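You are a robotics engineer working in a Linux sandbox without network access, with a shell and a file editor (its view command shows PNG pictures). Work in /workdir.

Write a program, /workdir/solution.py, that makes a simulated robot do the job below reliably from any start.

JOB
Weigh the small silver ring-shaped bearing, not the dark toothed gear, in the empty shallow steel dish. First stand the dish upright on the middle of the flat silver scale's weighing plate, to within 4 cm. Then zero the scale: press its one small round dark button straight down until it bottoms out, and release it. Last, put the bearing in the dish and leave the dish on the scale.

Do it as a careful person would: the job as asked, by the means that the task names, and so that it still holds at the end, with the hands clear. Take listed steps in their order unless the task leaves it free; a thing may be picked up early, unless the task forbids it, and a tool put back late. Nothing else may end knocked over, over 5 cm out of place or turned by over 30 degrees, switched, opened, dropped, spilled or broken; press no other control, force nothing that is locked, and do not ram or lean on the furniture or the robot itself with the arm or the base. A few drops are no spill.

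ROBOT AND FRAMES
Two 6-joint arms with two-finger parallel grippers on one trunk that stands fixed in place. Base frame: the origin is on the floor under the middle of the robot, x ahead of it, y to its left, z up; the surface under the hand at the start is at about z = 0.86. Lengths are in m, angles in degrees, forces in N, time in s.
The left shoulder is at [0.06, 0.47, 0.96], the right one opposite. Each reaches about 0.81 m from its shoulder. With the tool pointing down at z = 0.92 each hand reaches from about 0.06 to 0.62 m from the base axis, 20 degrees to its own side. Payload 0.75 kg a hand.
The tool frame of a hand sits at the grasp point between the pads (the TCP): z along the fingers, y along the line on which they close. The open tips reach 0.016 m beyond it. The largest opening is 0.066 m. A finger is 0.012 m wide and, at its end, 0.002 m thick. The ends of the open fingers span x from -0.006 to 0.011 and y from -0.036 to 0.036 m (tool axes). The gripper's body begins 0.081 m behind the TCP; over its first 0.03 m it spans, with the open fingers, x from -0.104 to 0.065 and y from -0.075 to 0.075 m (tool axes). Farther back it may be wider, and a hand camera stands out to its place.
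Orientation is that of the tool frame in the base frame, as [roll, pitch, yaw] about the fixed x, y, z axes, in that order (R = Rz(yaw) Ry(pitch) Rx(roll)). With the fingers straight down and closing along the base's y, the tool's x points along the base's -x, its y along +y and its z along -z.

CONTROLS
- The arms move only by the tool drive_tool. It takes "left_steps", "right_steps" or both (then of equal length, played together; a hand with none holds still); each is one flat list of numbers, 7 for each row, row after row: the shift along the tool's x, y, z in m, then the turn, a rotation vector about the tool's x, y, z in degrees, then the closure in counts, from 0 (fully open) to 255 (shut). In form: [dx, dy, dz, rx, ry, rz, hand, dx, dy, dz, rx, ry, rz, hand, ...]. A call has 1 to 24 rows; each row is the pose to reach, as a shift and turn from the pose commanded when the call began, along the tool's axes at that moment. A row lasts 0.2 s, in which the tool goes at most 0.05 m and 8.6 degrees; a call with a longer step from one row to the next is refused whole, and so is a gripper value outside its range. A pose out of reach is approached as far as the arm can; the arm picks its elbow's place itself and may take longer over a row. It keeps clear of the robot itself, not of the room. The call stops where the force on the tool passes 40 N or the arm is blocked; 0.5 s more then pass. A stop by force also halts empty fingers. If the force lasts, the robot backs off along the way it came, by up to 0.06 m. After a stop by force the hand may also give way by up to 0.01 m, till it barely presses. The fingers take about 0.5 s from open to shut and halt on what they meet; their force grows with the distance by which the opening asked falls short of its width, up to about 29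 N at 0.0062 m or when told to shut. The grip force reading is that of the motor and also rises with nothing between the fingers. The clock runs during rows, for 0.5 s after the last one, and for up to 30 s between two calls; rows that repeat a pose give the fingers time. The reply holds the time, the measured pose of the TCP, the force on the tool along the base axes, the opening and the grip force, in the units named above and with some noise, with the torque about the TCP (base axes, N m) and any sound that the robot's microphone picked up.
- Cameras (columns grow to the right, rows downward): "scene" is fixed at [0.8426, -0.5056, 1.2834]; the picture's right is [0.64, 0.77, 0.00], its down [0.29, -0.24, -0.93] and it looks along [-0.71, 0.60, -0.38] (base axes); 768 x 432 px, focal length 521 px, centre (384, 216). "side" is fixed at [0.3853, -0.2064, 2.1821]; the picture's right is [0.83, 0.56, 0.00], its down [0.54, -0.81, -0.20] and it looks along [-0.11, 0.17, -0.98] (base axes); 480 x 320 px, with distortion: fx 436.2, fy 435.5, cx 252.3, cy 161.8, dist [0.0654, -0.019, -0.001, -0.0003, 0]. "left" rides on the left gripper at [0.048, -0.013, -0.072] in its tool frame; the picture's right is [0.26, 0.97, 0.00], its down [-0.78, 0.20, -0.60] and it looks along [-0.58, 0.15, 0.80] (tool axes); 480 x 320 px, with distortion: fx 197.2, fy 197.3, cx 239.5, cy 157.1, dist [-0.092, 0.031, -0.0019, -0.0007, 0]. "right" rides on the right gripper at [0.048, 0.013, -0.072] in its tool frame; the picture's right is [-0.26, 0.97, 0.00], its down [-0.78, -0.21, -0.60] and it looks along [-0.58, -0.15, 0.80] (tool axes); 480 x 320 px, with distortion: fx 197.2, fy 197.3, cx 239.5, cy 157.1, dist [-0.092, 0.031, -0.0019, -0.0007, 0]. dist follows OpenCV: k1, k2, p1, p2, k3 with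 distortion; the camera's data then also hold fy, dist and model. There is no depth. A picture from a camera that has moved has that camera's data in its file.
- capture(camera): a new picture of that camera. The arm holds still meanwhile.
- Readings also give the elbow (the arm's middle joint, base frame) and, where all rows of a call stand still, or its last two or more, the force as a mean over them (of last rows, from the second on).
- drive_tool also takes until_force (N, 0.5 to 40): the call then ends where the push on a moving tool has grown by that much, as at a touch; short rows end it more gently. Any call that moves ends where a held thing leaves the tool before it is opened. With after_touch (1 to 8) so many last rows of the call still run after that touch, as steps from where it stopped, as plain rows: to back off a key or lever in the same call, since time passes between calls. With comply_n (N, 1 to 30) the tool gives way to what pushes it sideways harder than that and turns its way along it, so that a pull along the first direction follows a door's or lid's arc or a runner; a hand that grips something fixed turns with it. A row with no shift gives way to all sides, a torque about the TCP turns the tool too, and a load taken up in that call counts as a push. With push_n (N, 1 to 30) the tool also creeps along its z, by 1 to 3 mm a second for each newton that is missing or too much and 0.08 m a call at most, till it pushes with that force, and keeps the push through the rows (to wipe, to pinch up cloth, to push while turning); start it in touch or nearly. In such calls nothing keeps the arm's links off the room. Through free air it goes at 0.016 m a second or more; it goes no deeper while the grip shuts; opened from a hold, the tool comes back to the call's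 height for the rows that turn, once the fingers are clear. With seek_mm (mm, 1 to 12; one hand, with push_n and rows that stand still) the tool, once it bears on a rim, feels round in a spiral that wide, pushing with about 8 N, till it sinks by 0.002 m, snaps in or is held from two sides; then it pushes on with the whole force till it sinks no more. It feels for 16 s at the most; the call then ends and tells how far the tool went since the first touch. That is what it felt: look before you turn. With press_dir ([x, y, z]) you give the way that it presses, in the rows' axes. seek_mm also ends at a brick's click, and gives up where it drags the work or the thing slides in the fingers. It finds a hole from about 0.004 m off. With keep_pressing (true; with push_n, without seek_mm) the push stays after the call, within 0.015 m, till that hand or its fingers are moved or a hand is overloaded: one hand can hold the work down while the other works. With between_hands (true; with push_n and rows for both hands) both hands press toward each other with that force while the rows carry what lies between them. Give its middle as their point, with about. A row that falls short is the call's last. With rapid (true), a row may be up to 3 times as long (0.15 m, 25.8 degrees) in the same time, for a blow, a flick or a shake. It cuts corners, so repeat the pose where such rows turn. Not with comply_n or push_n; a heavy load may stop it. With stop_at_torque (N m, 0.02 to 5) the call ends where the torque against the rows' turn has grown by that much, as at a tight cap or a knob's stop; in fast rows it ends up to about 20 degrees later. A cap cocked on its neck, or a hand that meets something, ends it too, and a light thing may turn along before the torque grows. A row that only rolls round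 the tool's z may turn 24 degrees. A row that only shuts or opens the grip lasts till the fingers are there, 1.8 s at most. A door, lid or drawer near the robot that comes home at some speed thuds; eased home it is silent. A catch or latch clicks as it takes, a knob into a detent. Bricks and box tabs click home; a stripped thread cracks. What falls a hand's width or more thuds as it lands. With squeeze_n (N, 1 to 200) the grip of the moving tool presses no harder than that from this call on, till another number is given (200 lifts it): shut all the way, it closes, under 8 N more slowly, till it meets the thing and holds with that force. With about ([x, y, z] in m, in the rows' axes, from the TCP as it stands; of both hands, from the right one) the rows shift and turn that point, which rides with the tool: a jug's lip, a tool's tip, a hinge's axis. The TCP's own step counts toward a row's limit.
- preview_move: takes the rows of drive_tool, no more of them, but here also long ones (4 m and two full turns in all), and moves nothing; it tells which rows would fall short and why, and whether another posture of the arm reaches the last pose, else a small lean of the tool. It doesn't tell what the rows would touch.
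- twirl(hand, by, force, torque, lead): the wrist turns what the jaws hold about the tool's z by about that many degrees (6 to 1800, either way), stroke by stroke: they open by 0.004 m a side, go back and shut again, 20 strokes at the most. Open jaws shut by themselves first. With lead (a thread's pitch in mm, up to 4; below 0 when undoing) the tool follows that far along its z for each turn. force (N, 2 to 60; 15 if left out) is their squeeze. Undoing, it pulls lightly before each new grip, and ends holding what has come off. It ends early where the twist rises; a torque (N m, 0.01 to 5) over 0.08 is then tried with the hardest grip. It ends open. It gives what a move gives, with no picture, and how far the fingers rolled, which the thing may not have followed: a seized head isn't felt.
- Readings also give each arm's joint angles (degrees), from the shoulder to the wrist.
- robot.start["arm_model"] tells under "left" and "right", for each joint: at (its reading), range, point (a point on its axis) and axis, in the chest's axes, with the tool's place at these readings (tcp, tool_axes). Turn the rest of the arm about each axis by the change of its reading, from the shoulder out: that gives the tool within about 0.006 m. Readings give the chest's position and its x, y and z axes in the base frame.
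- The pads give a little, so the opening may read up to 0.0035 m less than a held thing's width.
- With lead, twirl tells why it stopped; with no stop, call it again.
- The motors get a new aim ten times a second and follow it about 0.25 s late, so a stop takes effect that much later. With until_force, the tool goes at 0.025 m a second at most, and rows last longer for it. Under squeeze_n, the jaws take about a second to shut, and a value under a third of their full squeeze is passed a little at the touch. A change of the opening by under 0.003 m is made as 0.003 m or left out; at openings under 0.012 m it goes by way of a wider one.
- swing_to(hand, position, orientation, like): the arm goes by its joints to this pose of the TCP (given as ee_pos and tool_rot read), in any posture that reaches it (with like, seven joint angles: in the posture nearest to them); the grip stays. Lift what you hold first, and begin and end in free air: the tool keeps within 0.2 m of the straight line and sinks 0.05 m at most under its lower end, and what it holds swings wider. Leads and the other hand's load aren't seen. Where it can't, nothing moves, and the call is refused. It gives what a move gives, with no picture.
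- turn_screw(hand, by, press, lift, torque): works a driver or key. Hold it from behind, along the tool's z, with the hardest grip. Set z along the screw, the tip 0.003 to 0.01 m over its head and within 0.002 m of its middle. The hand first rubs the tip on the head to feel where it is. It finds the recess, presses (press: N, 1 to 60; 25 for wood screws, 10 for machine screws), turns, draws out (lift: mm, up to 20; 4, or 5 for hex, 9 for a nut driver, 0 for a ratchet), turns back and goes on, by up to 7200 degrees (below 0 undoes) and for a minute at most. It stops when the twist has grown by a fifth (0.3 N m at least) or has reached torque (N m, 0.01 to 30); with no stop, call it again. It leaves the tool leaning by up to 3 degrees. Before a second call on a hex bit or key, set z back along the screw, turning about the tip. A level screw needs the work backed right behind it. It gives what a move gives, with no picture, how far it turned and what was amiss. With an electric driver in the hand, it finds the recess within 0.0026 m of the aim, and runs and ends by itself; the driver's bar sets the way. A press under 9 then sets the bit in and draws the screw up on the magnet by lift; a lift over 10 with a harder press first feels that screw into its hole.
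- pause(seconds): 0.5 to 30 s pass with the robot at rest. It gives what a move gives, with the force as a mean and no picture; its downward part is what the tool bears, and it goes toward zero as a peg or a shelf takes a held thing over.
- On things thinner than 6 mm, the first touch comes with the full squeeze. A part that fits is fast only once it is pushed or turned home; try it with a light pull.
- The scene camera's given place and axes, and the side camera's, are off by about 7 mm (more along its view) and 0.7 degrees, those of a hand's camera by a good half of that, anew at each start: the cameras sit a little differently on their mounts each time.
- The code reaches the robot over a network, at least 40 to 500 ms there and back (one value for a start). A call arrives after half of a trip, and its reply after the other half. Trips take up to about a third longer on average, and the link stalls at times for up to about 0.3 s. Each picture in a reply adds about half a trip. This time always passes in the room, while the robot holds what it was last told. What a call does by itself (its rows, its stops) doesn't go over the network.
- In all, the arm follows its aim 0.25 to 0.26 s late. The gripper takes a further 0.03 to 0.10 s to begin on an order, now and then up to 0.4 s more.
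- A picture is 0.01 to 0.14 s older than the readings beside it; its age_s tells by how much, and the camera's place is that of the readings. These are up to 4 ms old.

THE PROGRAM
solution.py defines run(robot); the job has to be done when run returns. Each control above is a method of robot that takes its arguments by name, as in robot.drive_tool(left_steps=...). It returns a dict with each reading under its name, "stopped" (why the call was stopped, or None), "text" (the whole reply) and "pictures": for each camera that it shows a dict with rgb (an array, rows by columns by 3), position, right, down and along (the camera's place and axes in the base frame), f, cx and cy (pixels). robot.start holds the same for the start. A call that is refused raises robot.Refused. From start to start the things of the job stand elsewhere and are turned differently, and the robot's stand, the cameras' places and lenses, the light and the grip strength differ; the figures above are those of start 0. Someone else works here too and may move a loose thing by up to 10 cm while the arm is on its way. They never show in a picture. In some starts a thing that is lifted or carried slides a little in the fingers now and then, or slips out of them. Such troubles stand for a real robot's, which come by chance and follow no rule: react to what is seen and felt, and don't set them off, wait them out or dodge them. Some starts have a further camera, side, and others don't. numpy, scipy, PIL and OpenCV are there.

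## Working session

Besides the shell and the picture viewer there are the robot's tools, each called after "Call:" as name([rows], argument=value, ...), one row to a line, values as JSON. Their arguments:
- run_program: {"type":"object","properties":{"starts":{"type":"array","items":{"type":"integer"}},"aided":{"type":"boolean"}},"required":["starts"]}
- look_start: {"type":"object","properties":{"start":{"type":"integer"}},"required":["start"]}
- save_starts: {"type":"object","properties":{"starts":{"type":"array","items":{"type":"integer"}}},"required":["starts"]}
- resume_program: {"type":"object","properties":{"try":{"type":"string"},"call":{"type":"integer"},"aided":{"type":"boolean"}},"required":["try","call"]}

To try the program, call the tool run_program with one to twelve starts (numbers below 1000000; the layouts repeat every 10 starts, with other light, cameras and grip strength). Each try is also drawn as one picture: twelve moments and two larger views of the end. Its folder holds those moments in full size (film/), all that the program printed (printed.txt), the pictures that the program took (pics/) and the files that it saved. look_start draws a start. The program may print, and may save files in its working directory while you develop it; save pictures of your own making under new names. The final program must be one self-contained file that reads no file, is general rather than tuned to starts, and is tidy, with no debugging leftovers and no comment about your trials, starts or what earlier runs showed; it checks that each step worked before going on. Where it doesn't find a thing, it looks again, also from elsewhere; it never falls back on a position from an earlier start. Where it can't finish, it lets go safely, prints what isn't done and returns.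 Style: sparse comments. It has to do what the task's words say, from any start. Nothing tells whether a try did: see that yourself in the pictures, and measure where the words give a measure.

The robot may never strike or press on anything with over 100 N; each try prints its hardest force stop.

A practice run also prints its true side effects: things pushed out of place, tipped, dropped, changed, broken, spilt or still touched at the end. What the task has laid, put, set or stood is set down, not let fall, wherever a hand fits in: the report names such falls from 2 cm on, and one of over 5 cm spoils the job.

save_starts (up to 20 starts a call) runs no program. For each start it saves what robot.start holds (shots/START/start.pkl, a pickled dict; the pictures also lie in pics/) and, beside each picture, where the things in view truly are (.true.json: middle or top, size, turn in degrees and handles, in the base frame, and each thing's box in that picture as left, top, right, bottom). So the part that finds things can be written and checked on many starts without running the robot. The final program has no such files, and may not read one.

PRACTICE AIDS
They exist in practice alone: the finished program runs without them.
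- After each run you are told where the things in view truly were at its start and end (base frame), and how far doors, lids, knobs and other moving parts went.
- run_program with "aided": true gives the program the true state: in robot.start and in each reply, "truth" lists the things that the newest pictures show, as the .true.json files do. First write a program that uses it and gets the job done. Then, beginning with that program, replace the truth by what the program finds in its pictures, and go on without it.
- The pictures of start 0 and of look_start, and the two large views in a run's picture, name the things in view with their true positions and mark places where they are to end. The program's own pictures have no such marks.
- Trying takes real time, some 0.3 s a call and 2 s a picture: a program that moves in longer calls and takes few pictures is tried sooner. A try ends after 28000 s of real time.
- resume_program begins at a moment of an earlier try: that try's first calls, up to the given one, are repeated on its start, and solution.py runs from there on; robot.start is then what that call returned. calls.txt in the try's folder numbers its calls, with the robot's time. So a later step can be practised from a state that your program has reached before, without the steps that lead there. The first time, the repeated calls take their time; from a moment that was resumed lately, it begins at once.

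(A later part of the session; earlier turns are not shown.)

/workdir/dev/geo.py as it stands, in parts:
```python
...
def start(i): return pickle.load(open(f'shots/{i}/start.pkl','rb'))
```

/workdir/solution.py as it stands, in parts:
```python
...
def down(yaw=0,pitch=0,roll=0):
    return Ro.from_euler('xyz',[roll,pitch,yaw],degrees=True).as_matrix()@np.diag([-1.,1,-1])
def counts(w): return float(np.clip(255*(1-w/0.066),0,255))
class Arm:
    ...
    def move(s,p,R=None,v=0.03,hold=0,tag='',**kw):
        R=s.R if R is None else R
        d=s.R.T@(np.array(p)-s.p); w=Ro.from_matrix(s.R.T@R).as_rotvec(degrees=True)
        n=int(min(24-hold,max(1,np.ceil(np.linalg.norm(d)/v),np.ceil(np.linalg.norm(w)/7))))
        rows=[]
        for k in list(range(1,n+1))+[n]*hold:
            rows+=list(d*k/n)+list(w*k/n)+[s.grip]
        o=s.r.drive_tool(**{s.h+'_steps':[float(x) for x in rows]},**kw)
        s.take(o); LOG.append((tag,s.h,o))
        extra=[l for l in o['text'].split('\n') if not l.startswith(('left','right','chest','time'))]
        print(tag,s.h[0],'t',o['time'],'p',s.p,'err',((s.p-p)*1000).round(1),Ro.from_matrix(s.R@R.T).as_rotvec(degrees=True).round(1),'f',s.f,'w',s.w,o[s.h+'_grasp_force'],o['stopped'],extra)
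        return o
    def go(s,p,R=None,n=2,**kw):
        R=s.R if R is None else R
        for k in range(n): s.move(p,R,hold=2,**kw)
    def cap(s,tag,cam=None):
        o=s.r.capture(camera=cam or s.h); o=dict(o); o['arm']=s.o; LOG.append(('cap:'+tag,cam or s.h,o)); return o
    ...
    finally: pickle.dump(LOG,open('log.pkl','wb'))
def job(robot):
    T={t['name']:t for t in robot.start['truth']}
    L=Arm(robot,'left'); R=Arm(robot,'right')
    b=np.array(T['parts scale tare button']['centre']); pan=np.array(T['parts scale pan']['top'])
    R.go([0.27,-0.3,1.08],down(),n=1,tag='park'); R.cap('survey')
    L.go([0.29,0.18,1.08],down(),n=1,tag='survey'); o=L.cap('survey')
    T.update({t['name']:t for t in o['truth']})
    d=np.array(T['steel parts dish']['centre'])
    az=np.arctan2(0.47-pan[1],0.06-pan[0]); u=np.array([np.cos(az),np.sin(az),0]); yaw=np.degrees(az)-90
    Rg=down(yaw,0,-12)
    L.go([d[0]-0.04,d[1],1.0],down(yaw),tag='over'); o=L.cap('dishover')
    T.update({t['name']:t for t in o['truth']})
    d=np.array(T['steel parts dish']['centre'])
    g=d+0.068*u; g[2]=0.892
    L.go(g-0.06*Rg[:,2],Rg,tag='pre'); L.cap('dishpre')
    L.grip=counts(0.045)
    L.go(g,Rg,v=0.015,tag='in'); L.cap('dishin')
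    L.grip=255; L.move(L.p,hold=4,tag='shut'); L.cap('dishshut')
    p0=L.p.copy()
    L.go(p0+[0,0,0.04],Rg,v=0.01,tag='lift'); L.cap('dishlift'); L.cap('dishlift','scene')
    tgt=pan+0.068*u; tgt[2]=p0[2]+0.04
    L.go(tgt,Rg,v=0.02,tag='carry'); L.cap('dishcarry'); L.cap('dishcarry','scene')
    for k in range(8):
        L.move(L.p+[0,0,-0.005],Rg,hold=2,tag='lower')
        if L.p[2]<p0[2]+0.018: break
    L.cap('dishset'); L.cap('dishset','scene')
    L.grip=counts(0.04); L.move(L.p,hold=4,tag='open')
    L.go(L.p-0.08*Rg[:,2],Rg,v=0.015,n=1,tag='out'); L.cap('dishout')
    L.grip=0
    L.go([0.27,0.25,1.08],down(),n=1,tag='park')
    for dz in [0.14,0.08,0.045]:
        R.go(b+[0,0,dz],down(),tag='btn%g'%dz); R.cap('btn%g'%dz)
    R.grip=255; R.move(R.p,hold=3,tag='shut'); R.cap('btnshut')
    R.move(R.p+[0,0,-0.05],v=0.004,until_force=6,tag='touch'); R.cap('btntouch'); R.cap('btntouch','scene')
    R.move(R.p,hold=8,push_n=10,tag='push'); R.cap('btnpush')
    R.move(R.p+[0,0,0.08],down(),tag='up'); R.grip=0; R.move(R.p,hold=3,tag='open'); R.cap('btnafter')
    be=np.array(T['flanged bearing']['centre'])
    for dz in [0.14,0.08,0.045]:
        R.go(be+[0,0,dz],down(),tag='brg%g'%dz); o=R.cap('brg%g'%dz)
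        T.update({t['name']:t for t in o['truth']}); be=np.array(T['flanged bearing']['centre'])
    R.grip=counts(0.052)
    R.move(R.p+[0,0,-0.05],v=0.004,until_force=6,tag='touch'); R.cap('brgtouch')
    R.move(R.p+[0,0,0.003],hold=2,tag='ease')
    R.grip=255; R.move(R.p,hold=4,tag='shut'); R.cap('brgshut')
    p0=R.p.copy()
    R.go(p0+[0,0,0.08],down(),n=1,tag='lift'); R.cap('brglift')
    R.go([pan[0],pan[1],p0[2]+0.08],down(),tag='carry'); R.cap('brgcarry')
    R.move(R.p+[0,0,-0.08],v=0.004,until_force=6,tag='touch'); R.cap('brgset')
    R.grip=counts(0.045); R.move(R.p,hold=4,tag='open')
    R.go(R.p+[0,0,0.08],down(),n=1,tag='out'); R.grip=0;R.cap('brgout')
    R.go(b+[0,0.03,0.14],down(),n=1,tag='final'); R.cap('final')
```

View /workdir/dev/v.png

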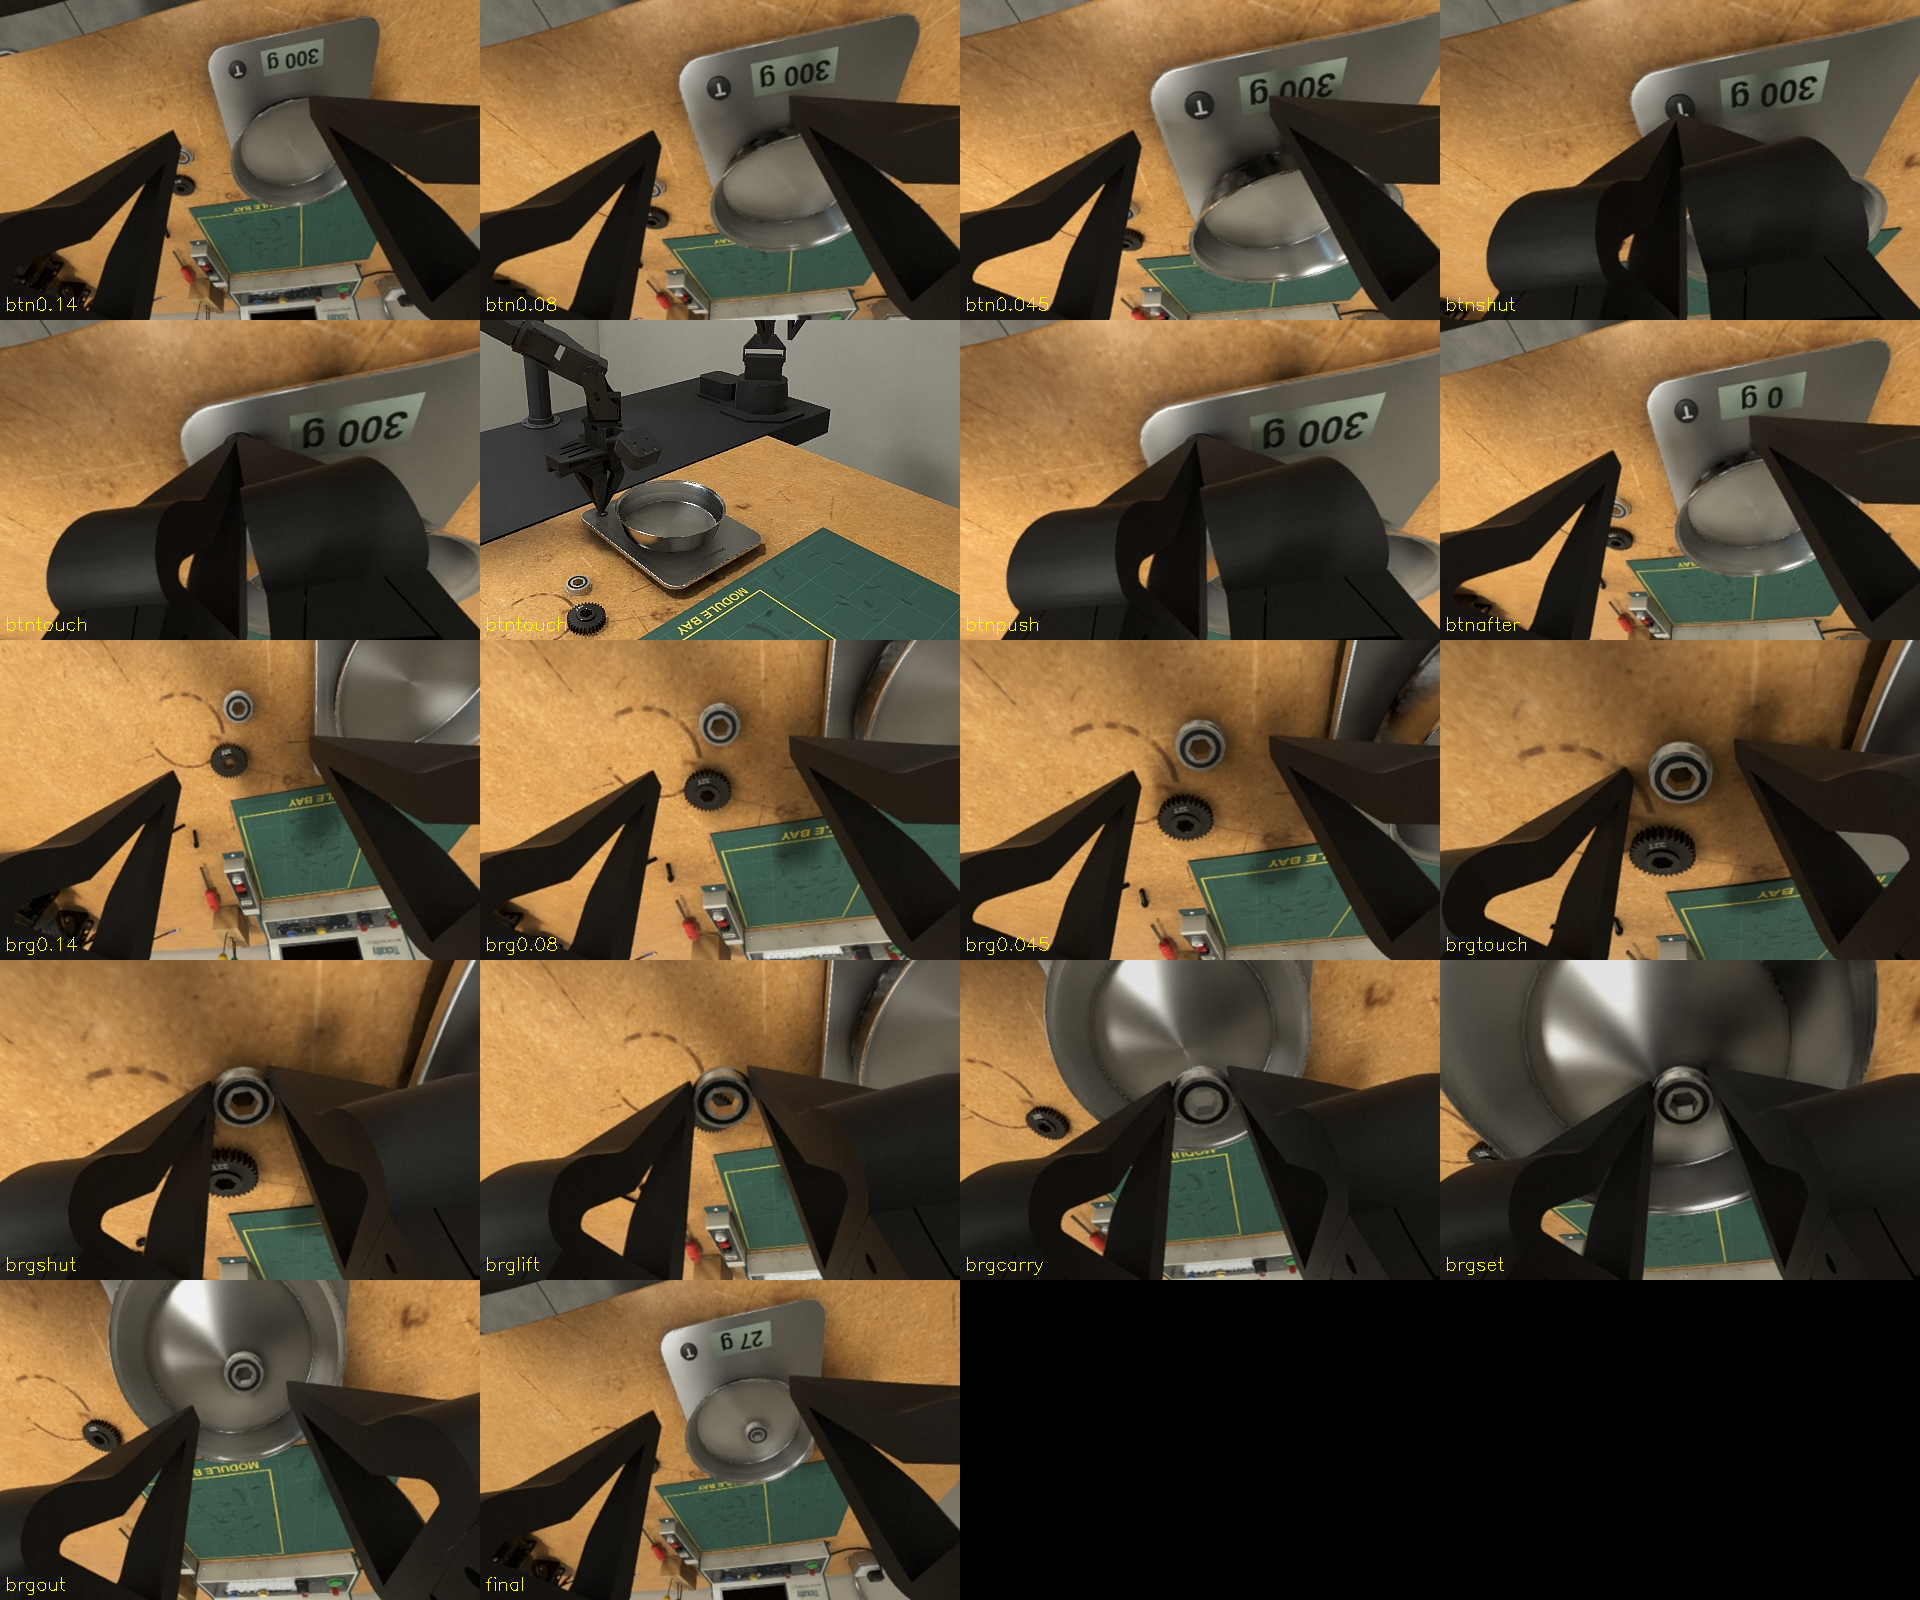

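```bash
cd /workdir && python3 - <<'E'
s=open('solution.py').read()
head=s[:s.index('def job(robot):')]
head=head.replace("LOG=[]","LOG=[]\nOUT=open('out.txt','w')").replace("print(tag,s.h[0],'t'","print(file=OUT,flush=True,*(tag,s.h[0],'t'").replace("o['stopped'],extra)","o['stopped'],extra))")
job='''def job(robot):
    T={t['name']:t for t in robot.start['truth']}
    def upd(o): T.update({t['name']:t for t in o['truth']})
    L=Arm(robot,'left'); R=Arm(robot,'right')
    b=np.array(T['parts scale tare button']['centre']); pan=np.array(T['parts scale pan']['top'])
    R.go([0.25,-0.3,1.12],down(),n=1,tag='park'); R.cap('survey')
    L.go([0.25,-0.0,1.05],down(),n=1,tag='survey'); o=L.cap('lscale')
    L.go([0.29,0.18,1.12],down(),n=1,tag='survey'); o=L.cap('survey')
    upd(o)
    d=np.array(T['steel parts dish']['centre'])
    az=np.arctan2(0.47-pan[1],0.06-pan[0]); u=np.array([np.cos(az),np.sin(az),0]); yaw=np.degrees(az)-90
    Rg=down(yaw,0,-17)
    L.go([d[0],d[1],1.04],down(yaw),n=1,tag='over'); o=L.cap('dishover')
    upd(o); d=np.array(T['steel parts dish']['centre'])
    g=d+0.068*u; g[2]=0.893
    L.go(g-0.11*Rg[:,2]+0.02*Rg[:,0],Rg,tag='pre'); upd(L.cap('dishpre1'))
    d=np.array(T['steel parts dish']['centre']); g=d+0.068*u; g[2]=0.893
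    L.go(g-0.05*Rg[:,2],Rg,tag='pre'); upd(L.cap('dishpre2'))
    d=np.array(T['steel parts dish']['centre']); g=d+0.068*u; g[2]=0.893
    L.grip=counts(0.045)
    L.go(g,Rg,v=0.015,tag='in'); L.cap('dishin')
    L.grip=255; L.move(L.p,hold=4,tag='shut')
    p0=L.p.copy()
    L.go(p0+[0,0,0.04],Rg,v=0.01,tag='lift'); L.cap('dishlift'); L.cap('dishlift','scene')
    tgt=pan+0.068*u; tgt[2]=p0[2]+0.04
    o=robot.preview_move(left_steps=[float(x) for x in list(L.R.T@(tgt-L.p))+[0,0,0,255]]); print(o,file=OUT)
    L.go(tgt,Rg,v=0.02,tag='carry'); L.cap('dishcarry')
    L.move(L.p,hold=12,push_n=3,press_dir=[float(x) for x in L.R.T@[0,0,-1]],tag='set')
    L.cap('dishset','scene')
    L.grip=counts(0.04); L.move(L.p,hold=4,tag='open')
    L.go(L.p-0.05*Rg[:,2]+0.01*u,Rg,v=0.015,n=2,tag='out')
    L.grip=0
    L.go(L.p+[0,0,0.04]+0.05*u,Rg,n=1,tag='out'); L.cap('dishout')
    L.go([0.27,0.25,1.08],down(),n=1,tag='park'); L.cap('placed','scene')
    R.go(b+[0.04,0.04,0.2],down(),n=1,tag='both'); R.cap('both')
    for dz in [0.12,0.05]:
        R.go(b+[0,0,dz],down(),tag='btn%g'%dz); R.cap('btn%g'%dz)
    R.grip=255; R.move(R.p,hold=3,tag='shut'); R.cap('btnshut')
    R.move(R.p,hold=20,push_n=8,tag='push'); R.cap('btnpush')
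    R.move(R.p+[0,0,0.1],down(),tag='up'); R.grip=0; R.move(R.p,hold=3,tag='open'); upd(R.cap('btnafter'))
    be=np.array(T['flanged bearing']['centre'])
    for dz in [0.14,0.08,0.04]:
        R.go(be+[0,0,dz],down(),tag='brg%g'%dz); o=R.cap('brg%g'%dz)
        upd(o); be=np.array(T['flanged bearing']['centre'])
    R.grip=counts(0.052)
    R.move(R.p,hold=16,push_n=2,tag='touch'); R.cap('brgtouch')
    R.grip=255; R.move(R.p,hold=4,tag='shut')
    p0=R.p.copy()
    R.go(p0+[0,0,0.075],down(),n=2,tag='lift'); R.cap('brglift')
    R.go([pan[0],pan[1],p0[2]+0.075],down(),tag='carry'); R.cap('brgcarry')
    R.move(R.p,hold=23,push_n=2,tag='touch')
    R.grip=counts(0.045); R.move(R.p,hold=4,tag='open')
    R.go(R.p+[0,0,0.08],down(),n=1,tag='out'); R.grip=0; R.move(R.p,hold=3,tag='open'); R.cap('brgout')
    R.go(b+[0.04,0.04,0.2],down(),n=1,tag='final'); R.cap('final')
'''
open('solution.py','w').write(head+job)
E
```

```text
(no output)
```

Call:
run_program(starts=[1,2,3,4,5,9], aided=true)

```text
start 1: the program ran to its end; ended at 98 s after 75 calls; force stops 0; side effects: none; picture: runs/004_start1/film.png
truly, at the start (base frame, m): steel parts dish middle [0.326, 0.229, 0.881], turned -70.0 degrees; parts scale pan top [0.388, -0.1, 0.878], turned -90.0 degrees; parts scale tare button middle [0.284, -0.155, 0.879], slid to -0.0 (shut 0.0, open 0.002); flanged bearing middle [0.267, -0.356, 0.864], turned 180.0 degrees; parts scale middle [0.37, -0.1, 0.869], turned -90.0 degrees; spur gear middle [0.44, -0.28, 0.866], turned -90.0 degrees; cap screw middle [0.537, -0.388, 0.864], turned -152.0 degrees; cap screw middle [0.564, -0.365, 0.864], turned -97.0 degrees; rubber test mat middle [0.655, -0.103, 0.861], turned -90.0 degrees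; gear drawer middle [0.455, -0.06, 0.71], slid to 0.0 (shut 0.0, open 0.4); cap screw middle [0.57, -0.437, 0.864], turned -42.0 degrees
truly, at the end (base frame, m): steel parts dish middle [0.389, -0.111, 0.899], turned -73.0 degrees; parts scale pan top [0.388, -0.1, 0.878], turned -90.0 degrees; parts scale tare button middle [0.284, -0.155, 0.879], slid to -0.0 (shut 0.0, open 0.002); flanged bearing middle [0.267, -0.356, 0.864], turned 180.0 degrees; parts scale middle [0.37, -0.1, 0.869], turned -90.0 degrees; spur gear middle [0.44, -0.28, 0.866], turned -90.0 degrees; gear drawer middle [0.455, -0.06, 0.71], slid to 0.0 (shut 0.0, open 0.4); rubber test mat middle [0.655, -0.103, 0.861], turned -90.0 degrees; cap screw middle [0.564, -0.365, 0.864], turned -97.0 degrees; cap screw middle [0.537, -0.388, 0.864], turned -152.0 degrees
truly, parts that move: parts scale tare button slides from 0 (shut) to 2 (open) mm: -0 at the start, -0 to 2 on the way, -0 at the end; gear drawer slides from 0 (shut) to 400 (open) mm: 0 at the start, 0 to 0 on the way, 0 at the end; wheel drawer slides from 0 (shut) to 400 (open) mm: 0 at the start, 0 to 0 on the way, 0 at the end

start 2: the program ran to its end; ended at 99 s after 75 calls; force stops 0; side effects: none; picture: runs/004_start2/film.png
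truly, at the start (base frame, m): steel parts dish middle [0.433, 0.147, 0.881], turned 141.0 degrees; parts scale pan top [0.388, -0.15, 0.878], turned -90.0 degrees; parts scale tare button middle [0.284, -0.205, 0.879], slid to -0.0 (shut 0.0, open 0.002); flanged bearing middle [0.279, -0.324, 0.864], turned 166.0 degrees; spur gear middle [0.44, -0.33, 0.866], turned -90.0 degrees; parts scale middle [0.37, -0.15, 0.869], turned -90.0 degrees; cap screw middle [0.537, -0.438, 0.864], turned -152.0 degrees; cap screw middle [0.564, -0.415, 0.864], turned -97.0 degrees; cap screw middle [0.57, -0.487, 0.864], turned -42.0 degrees; rubber test mat middle [0.655, -0.153, 0.861], turned -90.0 degrees; gear drawer middle [0.455, -0.11, 0.71], slid to 0.0 (shut 0.0, open 0.4)
truly, at the end (base frame, m): steel parts dish middle [0.385, -0.148, 0.899], turned 136.0 degrees; parts scale pan top [0.388, -0.15, 0.878], turned -90.0 degrees; parts scale tare button middle [0.284, -0.205, 0.879], slid to -0.0 (shut 0.0, open 0.002); flanged bearing middle [0.279, -0.324, 0.864], turned 166.0 degrees; parts scale middle [0.37, -0.15, 0.869], turned -90.0 degrees; spur gear middle [0.44, -0.33, 0.866], turned -90.0 degrees; rubber test mat middle [0.655, -0.153, 0.861], turned -90.0 degrees; gear drawer middle [0.455, -0.11, 0.71], slid to 0.0 (shut 0.0, open 0.4); cap screw middle [0.564, -0.415, 0.864], turned -97.0 degrees; cap screw middle [0.537, -0.438, 0.864], turned -152.0 degrees
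truly, parts that move: parts scale tare button slides from 0 (shut) to 2 (open) mm: -0 at the start, -0 to 2 on the way, -0 at the end; gear drawer slides from 0 (shut) to 400 (open) mm: 0 at the start, 0 to 0 on the way, 0 at the end; wheel drawer slides from 0 (shut) to 400 (open) mm: 0 at the start, 0 to 0 on the way, 0 at the end

start 3: the program ran to its end; ended at 124 s after 75 calls; force stops 0; side effects: none; picture: runs/004_start3/film.png
truly, at the start (base frame, m): steel parts dish middle [0.417, 0.089, 0.881], turned -8.0 degrees; parts scale pan top [0.438, -0.1, 0.878], turned -90.0 degrees; parts scale tare button middle [0.334, -0.155, 0.879], slid to -0.0 (shut 0.0, open 0.002); flanged bearing middle [0.361, -0.277, 0.864], turned 32.0 degrees; parts scale middle [0.42, -0.1, 0.869], turned -90.0 degrees; spur gear middle [0.49, -0.28, 0.866], turned -90.0 degrees; cap screw middle [0.587, -0.388, 0.864], turned -152.0 degrees; cap screw middle [0.614, -0.365, 0.864], turned -97.0 degrees
truly, at the end (base frame, m): steel parts dish middle [0.434, -0.109, 0.899], turned -15.0 degrees; parts scale pan top [0.438, -0.1, 0.878], turned -90.0 degrees; parts scale tare button middle [0.334, -0.155, 0.879], slid to -0.0 (shut 0.0, open 0.002); flanged bearing middle [0.361, -0.277, 0.864], turned 32.0 degrees; parts scale middle [0.42, -0.1, 0.869], turned -90.0 degrees; spur gear middle [0.49, -0.28, 0.866], turned -90.0 degrees; rubber test mat middle [0.705, -0.103, 0.861], turned -90.0 degrees; cap screw middle [0.614, -0.365, 0.864], turned -97.0 degrees; cap screw middle [0.587, -0.388, 0.864], turned -152.0 degrees; cap screw middle [0.62, -0.437, 0.864], turned -42.0 degrees
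truly, parts that move: parts scale tare button slides from 0 (shut) to 2 (open) mm: -0 at the start, -0 to 2 on the way, -0 at the end; gear drawer slides from 0 (shut) to 400 (open) mm: 0 at the start, 0 to 0 on the way, 0 at the end

start 4: the program ran to its end; ended at 101 s after 75 calls; force stops 0; side effects: none; picture: runs/004_start4/film.png
truly, at the start (base frame, m): steel parts dish middle [0.356, 0.148, 0.881], turned -140.0 degrees; parts scale pan top [0.438, -0.1, 0.878], turned -90.0 degrees; parts scale tare button middle [0.334, -0.155, 0.879], slid to -0.0 (shut 0.0, open 0.002); flanged bearing middle [0.3, -0.287, 0.864], turned 57.0 degrees; parts scale middle [0.42, -0.1, 0.869], turned -90.0 degrees; spur gear middle [0.49, -0.28, 0.866], turned -90.0 degrees; cap screw middle [0.587, -0.388, 0.864], turned -152.0 degrees
truly, at the end (base frame, m): steel parts dish middle [0.436, -0.099, 0.899], turned -144.0 degrees; parts scale pan top [0.438, -0.1, 0.878], turned -90.0 degrees; parts scale tare button middle [0.334, -0.155, 0.879], slid to -0.0 (shut 0.0, open 0.002); flanged bearing middle [0.3, -0.287, 0.864], turned 57.0 degrees; parts scale middle [0.42, -0.1, 0.869], turned -90.0 degrees; spur gear middle [0.49, -0.28, 0.866], turned -90.0 degrees; rubber test mat middle [0.705, -0.103, 0.861], turned -90.0 degrees; cap screw middle [0.614, -0.365, 0.864], turned -97.0 degrees; cap screw middle [0.587, -0.388, 0.864], turned -152.0 degrees
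truly, parts that move: parts scale tare button slides from 0 (shut) to 2 (open) mm: -0 at the start, -0 to 2 on the way, -0 at the end; gear drawer slides from 0 (shut) to 400 (open) mm: 0 at the start, 0 to 0 on the way, 0 at the end; wheel drawer slides from 0 (shut) to 400 (open) mm: 0 at the start, 0 to 0 on the way, 0 at the end

start 5: the program ran to its end; ended at 95 s after 75 calls; force stops 0; side effects: none; picture: runs/004_start5/film.png
truly, at the start (base frame, m): steel parts dish middle [0.345, 0.16, 0.881], turned -44.0 degrees; parts scale pan top [0.388, -0.1, 0.878], turned -90.0 degrees; parts scale tare button middle [0.284, -0.155, 0.879], slid to -0.0 (shut 0.0, open 0.002); flanged bearing middle [0.312, -0.294, 0.864], turned -40.0 degrees; spur gear middle [0.44, -0.28, 0.866], turned -90.0 degrees; parts scale middle [0.37, -0.1, 0.869], turned -90.0 degrees; cap screw middle [0.537, -0.388, 0.864], turned -152.0 degrees; cap screw middle [0.564, -0.365, 0.864], turned -97.0 degrees; cap screw middle [0.57, -0.437, 0.864], turned -42.0 degrees; rubber test mat middle [0.655, -0.103, 0.861], turned -90.0 degrees; gear drawer middle [0.455, -0.06, 0.71], slid to 0.0 (shut 0.0, open 0.4)
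truly, at the end (base frame, m): steel parts dish middle [0.387, -0.105, 0.899], turned -48.0 degrees; parts scale pan top [0.388, -0.101, 0.878], turned -90.0 degrees; parts scale tare button middle [0.285, -0.156, 0.879], slid to -0.0 (shut 0.0, open 0.002); flanged bearing middle [0.312, -0.294, 0.864], turned -40.0 degrees; parts scale middle [0.37, -0.101, 0.869], turned -90.0 degrees; spur gear middle [0.44, -0.28, 0.866], turned -90.0 degrees; gear drawer middle [0.455, -0.06, 0.71], slid to 0.0 (shut 0.0, open 0.4); rubber test mat middle [0.655, -0.103, 0.861], turned -90.0 degrees; cap screw middle [0.564, -0.365, 0.864], turned -97.0 degrees; cap screw middle [0.537, -0.388, 0.864], turned -152.0 degrees
truly, parts that move: parts scale tare button slides from 0 (shut) to 2 (open) mm: -0 at the start, -0 to 2 on the way, -0 at the end; gear drawer slides from 0 (shut) to 400 (open) mm: 0 at the start, 0 to 0 on the way, 0 at the end; wheel drawer slides from 0 (shut) to 400 (open) mm: 0 at the start, 0 to 0 on the way, 0 at the end

start 9: the program ran to its end; ended at 110 s after 75 calls; force stops 0; side effects: none; picture: runs/004_start9/film.png
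truly, at the start (base frame, m): steel parts dish middle [0.444, 0.104, 0.881], turned 168.0 degrees; parts scale pan top [0.438, -0.1, 0.878], turned -90.0 degrees; parts scale tare button middle [0.334, -0.155, 0.879], slid to -0.0 (shut 0.0, open 0.002); flanged bearing middle [0.345, -0.301, 0.864], turned -47.0 degrees; parts scale middle [0.42, -0.1, 0.869], turned -90.0 degrees; spur gear middle [0.49, -0.28, 0.866], turned -90.0 degrees; cap screw middle [0.587, -0.388, 0.864], turned -152.0 degrees; cap screw middle [0.614, -0.365, 0.864], turned -97.0 degrees
truly, at the end (base frame, m): steel parts dish middle [0.436, -0.1, 0.899], turned 163.0 degrees; parts scale pan top [0.438, -0.1, 0.878], turned -90.0 degrees; parts scale tare button middle [0.334, -0.155, 0.879], slid to -0.0 (shut 0.0, open 0.002); flanged bearing middle [0.345, -0.301, 0.864], turned -47.0 degrees; parts scale middle [0.42, -0.1, 0.869], turned -90.0 degrees; spur gear middle [0.49, -0.28, 0.866], turned -90.0 degrees; rubber test mat middle [0.705, -0.103, 0.861], turned -90.0 degrees; cap screw middle [0.614, -0.365, 0.864], turned -97.0 degrees; cap screw middle [0.587, -0.388, 0.864], turned -152.0 degrees
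truly, parts that move: parts scale tare button slides from 0 (shut) to 2 (open) mm: -0 at the start, -0 to 2 on the way, -0 at the end; gear drawer slides from 0 (shut) to 400 (open) mm: 0 at the start, 0 to 0 on the way, 0 at the end; wheel drawer slides from 0 (shut) to 400 (open) mm: 0 at the start, 0 to 0 on the way, 0 at the end
```

```bash
cd /workdir; for i in 1 2 3 4 5 9; do echo == $i; grep -E "^(set|push|touch|shut)" runs/004_start$i/out.txt | cut -c1-190; done; grep -A0 "^{" runs/004_start2/out.txt | cut -c1-600;  grep -E "^(carry|out|lift)" runs/004_start2/out.txt | cut -c1-220
```

```text
== 1
shut l t 20.1 p [0.2925 0.2871 0.8924] err [-0.1 -0.1 -1.1] [-0.5  0.3  1.1] f [ 2.7 -0.1  5.4] w 0.0028 32.8 None []
set l t 32.7 p [ 0.3566 -0.0466  0.9102] err [  0.9  -5.3 -22.8] [-1.2 -0.3 -0. ] f [ 3.9 -5.5  8.5] w 0.0025 33.0 None []
shut r t 52.9 p [ 0.2837 -0.1552  0.9263] err [ 0.1 -0.1 -0.2] [-0.1 -0.   0. ] f [-1.1 -0.8  4.8] w 0.0 25.4 None []
push r t 57.8 p [ 0.2848 -0.1546  0.8936] err [  1.1   0.6 -32.7] [ 0.2 -0.2 -0.1] f [ 1.3  0.2 16. ] w 0.0 25.8 None ['heard: click']
touch r t 75.2 p [ 0.2663 -0.3556  0.8939] err [ 0.3  0.7 -8.6] [-0.1  0.1  0. ] f [2.1 1.3 7.5] w 0.0521 0.1 None []
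shut r t 77.1 p [ 0.2659 -0.3558  0.8936] err [-0.4 -0.2 -0.3] [ 0.   0.1 -0. ] f [-0.9 -0.3  5. ] w 0.0 25.4 None []
touch r t 89.7 p [ 0.3893 -0.0982  0.9363] err [  1.    2.  -34.3] [ 0.5 -0.2 -0.1] f [3.  3.8 6.7] w 0.0 26.2 None []
== 2
shut l t 20.4 p [0.4018 0.2066 0.8924] err [ 0.5  0.  -0.3] [-0.1  0.2  0.9] f [-2.8  2.8  3.2] w 0.0036 33.0 None []
set l t 33.4 p [ 0.3562 -0.0904  0.9163] err [ 0.8 -0.4 -1.8] [-0.4 -0.1  0.1] f [ 14.  -25.9   4.6] w 0.0032 32.5 None []
shut r t 53.9 p [ 0.2847 -0.205   0.9276] err [ 0.2 -0.6 -1.9] [-0.3 -0.  -0. ] f [1.6 1.9 5.3] w 0.0 26.0 None []
push r t 58.9 p [ 0.2848 -0.2045  0.8951] err [  0.1   0.5 -32.5] [ 0.3 -0.3  0.1] f [ 3.1  1.8 17.9] w 0.0 25.7 None ['heard: click']
touch r t 77.0 p [ 0.2792 -0.3235  0.8942] err [ 0.5  0.2 -8.4] [0. 0. 0.] f [2.6 0.9 8.1] w 0.0521 0.0 None []
shut r t 79.2 p [ 0.2787 -0.3239  0.8935] err [-0.5 -0.4 -0.7] [-0.1  0.2 -0. ] f [-0.4 -0.3  6.1] w 0.0 25.6 None []
touch r t 91.6 p [ 0.3889 -0.1479  0.9406] err [  0.6   1.4 -28.3] [ 0.2 -0.2  0. ] f [0.4 0.6 5.4] w 0.0 25.5 None []
== 3
shut l t 26.3 p [0.3795 0.1453 0.8913] err [ 0.9 -0.5 -0.6] [-0.4 -0.   0.5] f [ 3.2 -2.9  4.7] w 0.0024 29.7 None []
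set l t 41.4 p [ 0.402 -0.045  0.908] err [  0.6  -0.9 -29.9] [-0.2 -0.2 -0. ] f [ 11.2 -18.5  12.3] w 0.0024 29.5 None []
shut r t 68.0 p [ 0.3323 -0.1553  0.9262] err [-0.5  0.3 -0.4] [-0.   0.2 -0. ] f [-3.2 -3.7  3.5] w 0.0 24.0 None []
push r t 73.8 p [ 0.3336 -0.1543  0.8937] err [  1.3   1.  -32.5] [ 0.4 -0.3 -0. ] f [ 1.6  3.4 14.9] w 0.0 23.5 None ['heard: click']
touch r t 95.6 p [ 0.3606 -0.2765  0.8914] err [ -0.7  -0.1 -11.5] [-0.1  0.2  0. ] f [1.8 1.6 7.3] w 0.052 0.0 None []
shut r t 98.5 p [ 0.3594 -0.2774  0.8895] err [-1.2 -0.9 -1.9] [-0.1  0.2  0. ] f [-6.8 -4.3  0.7] w 0.0 23.8 None []
touch r t 113.0 p [ 0.4396 -0.0969  0.9285] err [  1.1   1.7 -37.5] [ 0.5 -0.4  0. ] f [4.7 3.  6.8] w 0.0 23.5 None []
== 4
shut l t 20.9 p [0.3194 0.2038 0.8929] err [ 1.8 -1.6  1.8] [-0.6 -0.2  0.8] f [ 1.3 -0.7  5. ] w 0.0036 24.4 None []
set l t 33.6 p [ 0.4014 -0.045   0.9157] err [  0.   -0.5 -21.1] [ 0.1  0.1 -0. ] f [ 1.2 -1.2  3.9] w 0.0034 24.0 None []
shut r t 55.2 p [ 0.3338 -0.1546  0.9278] err [ 0.1 -0.2 -0.7] [ 0.  -0.1  0.1] f [1.6 1.7 6.9] w 0.0 18.5 None []
push r t 60.3 p [ 0.3341 -0.1547  0.8953] err [  0.3  -0.1 -32.5] [ 0.2 -0.2  0. ] f [-0.2 -0.7 13.1] w 0.0 18.9 None ['heard: click']
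touch r t 78.0 p [ 0.3002 -0.2867  0.8936] err [ 0.1  0.2 -9.3] [-0.   0.1 -0. ] f [2.3 1.9 6.7] w 0.0517 0.2 None []
shut r t 80.3 p [ 0.2998 -0.2869  0.8912] err [-0.4 -0.2 -2.4] [0. 0. 0.] f [-4.3 -2.9  2.5] w 0.0 19.4 None []
touch r t 93.2 p [ 0.4385 -0.0977  0.9276] err [  0.7   0.8 -42.8] [ 0.1 -0.   0. ] f [3.7 3.3 6.1] w 0.0 19.1 None []
== 5
shut l t 19.7 p [0.3104 0.2187 0.8913] err [-0.4  0.1 -1.4] [-0.1 -0.2 -0. ] f [ 4.2 -1.   6.2] w 0.0024 33.4 None []
set l t 31.8 p [ 0.3566 -0.0431  0.9117] err [ -0.2  -0.8 -23.2] [-0.   0.  -0.1] f [ 1.9 -2.5  3.5] w 0.0024 32.5 None []
shut r t 52.1 p [ 0.2839 -0.1561  0.9275] err [-0.2 -0.4 -1.9] [-0.2  0.1 -0. ] f [-3.9 -3.8  1.9] w 0.0 22.4 None []
push r t 57.2 p [ 0.2848 -0.1556  0.8911] err [  0.9   0.5 -36.4] [ 0.1 -0.   0. ] f [ 1.4  2.5 16.4] w 0.0 22.7 None ['heard: click']
touch r t 73.7 p [ 0.3129 -0.2935  0.8938] err [-0.1 -0.3 -9.9] [-0.1  0.1  0. ] f [2.3 2.1 7.6] w 0.052 0.1 None []
shut r t 75.6 p [ 0.3124 -0.2937  0.8929] err [-0.5 -0.2 -0.9] [-0.2  0.  -0.1] f [-1.8 -0.5  4.5] w 0.0 25.7 None []
touch r t 87.7 p [ 0.3895 -0.098   0.9342] err [  0.4   0.6 -37.5] [-0.2  0.1 -0. ] f [4.2 5.2 6.4] w 0.0 25.4 None []
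== 9
shut l t 23.3 p [0.4071 0.1603 0.893 ] err [ 0.3 -0.7  0.4] [-0.4  0.1  0.5] f [-1.6  0.9  3.5] w 0.0029 33.1 None []
set l t 36.9 p [ 0.4031 -0.0447  0.913 ] err [  0.7  -0.9 -24.8] [-0.2 -0.   0.2] f [ 2.4 -1.6  4.5] w 0.0027 33.3 None []
shut r t 60.6 p [ 0.3337 -0.1545  0.9272] err [ 0.1 -0.7 -1.5] [-0.2 -0.1  0. ] f [1.9 1.  4.2] w 0.0 22.7 None []
push r t 65.9 p [ 0.3341 -0.1539  0.8926] err [  0.4   0.6 -34.6] [ 0.2 -0.3  0. ] f [ 2.   1.2 14.1] w 0.0 22.9 None ['heard: click']
touch r t 85.3 p [ 0.3458 -0.301   0.8917] err [  2.3   0.6 -10.3] [ 0.3 -0.3  0.1] f [1.8 1.8 6.1] w 0.0521 0.0 None []
shut r t 88.0 p [ 0.3457 -0.301   0.8901] err [-0.1  0.  -1.6] [ 0.1 -0.1  0.1] f [-0.9  0.   3.9] w 0.0 23.6 None []
touch r t 101.4 p [ 0.4393 -0.0979  0.9272] err [  0.8   0.1 -42.8] [ 0.   0.  -0.1] f [3.4 2.6 5.7] w 0.0 24.3 None []
{'stopped': None, 'text': 'every row is in reach', 'every row is in reach': '', 'truth': [{'name': 'steel parts dish', 'centre': [0.429, 0.145, 0.916], 'size': [0.15, 0.146, 0.042], 'yaw': 136.0, 'tilt': 4, 'foot_top_z': [0.887, 0.945]}, {'name': 'parts scale pan', 'top': [0.388, -0.15, 0.878], 'size': [0.146, 0.14], 'yaw': -90.0}, {'name': 'parts scale tare button', 'centre': [0.284, -0.205, 0.879], 'handles': [[0.284, -0.205, 0.881]], 'moves': 'slides', 'axis': [0.0, 0.0, -1.0], 'now': -0.0, 'shut_open': [0.0, 0.002]}, {'name': 'flanged bearing', 'centre': [0.279, -0.324, 0.864], 'size': [0.
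lift l t 22.4 p [0.3952 0.2104 0.9071] err [ -6.6   3.8 -25.3] [ 1.9  2.9 -0.8] f [  0.8  -1.1 -13.1] w 0.0032 33.0 None []
lift l t 24.1 p [0.403  0.2061 0.9325] err [ 1.2 -0.5  0.1] [0.2 0.1 0. ] f [  2.4  -0.1 -13.5] w 0.0032 33.1 None []
carry l t 28.5 p [ 0.3594 -0.0905  0.9529] err [ 3.2 -0.6 20.5] [-0.4 -2.2 -0.3] f [-15.6  31.1  -8.5] w 0.0032 33.1 None []
carry l t 29.9 p [ 0.3554 -0.09    0.9181] err [ -0.8  -0.1 -14.3] [0.8 0.1 0.2] f [ 16.7 -32.3   4.3] w 0.0032 32.4 None []
out l t 37.2 p [ 0.345  -0.0705  0.9536] err [ 0.9 -1.5 -9.8] [0.6 0.3 0.1] f [ 16.9 -31.3   2.2] w 0.0403 0.1 None []
out l t 38.4 p [ 0.3434 -0.0683  0.9632] err [-0.7  0.7 -0.2] [ 0.3  0.1 -0.1] f [ 15.8 -28.6   3.9] w 0.0403 0.1 None []
out l t 40.0 p [ 0.3192 -0.0231  1.0057] err [-0.8  1.   2.5] [-0.2 -0.2  0. ] f [ 11.5 -22.    4.6] w 0.0659 0.0 None []
lift r t 80.8 p [ 0.2764 -0.3264  0.9578] err [ -2.3  -2.5 -10.7] [-1.2  1.5 -0.1] f [  0.3   1.2 -10.3] w 0.0 25.9 None []
lift r t 82.1 p [ 0.2787 -0.3237  0.9684] err [ 0.   0.2 -0.1] [0.3 0.1 0.3] f [ 1.3  1.3 -9.2] w 0.0 26.0 None []
carry r t 84.7 p [ 0.3891 -0.1514  0.9811] err [ 1.1 -1.4 12.6] [ 0.8 -1.2  0. ] f [-13.5 -13.3  -6. ] w 0.0 25.7 None []
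carry r t 86.0 p [ 0.3883 -0.1493  0.9689] err [0.3 0.7 0.4] [-0.2 -0.1 -0. ] f [ -9.6 -11.4  -2.7] w 0.0 25.5 None []
out r t 95.4 p [ 0.3882 -0.1484  0.9996] err [ -0.9  -0.3 -20.4] [-1.7  1.8  0. ] f [-1.1  0.  -8.8] w 0.0452 0.1 None []
```

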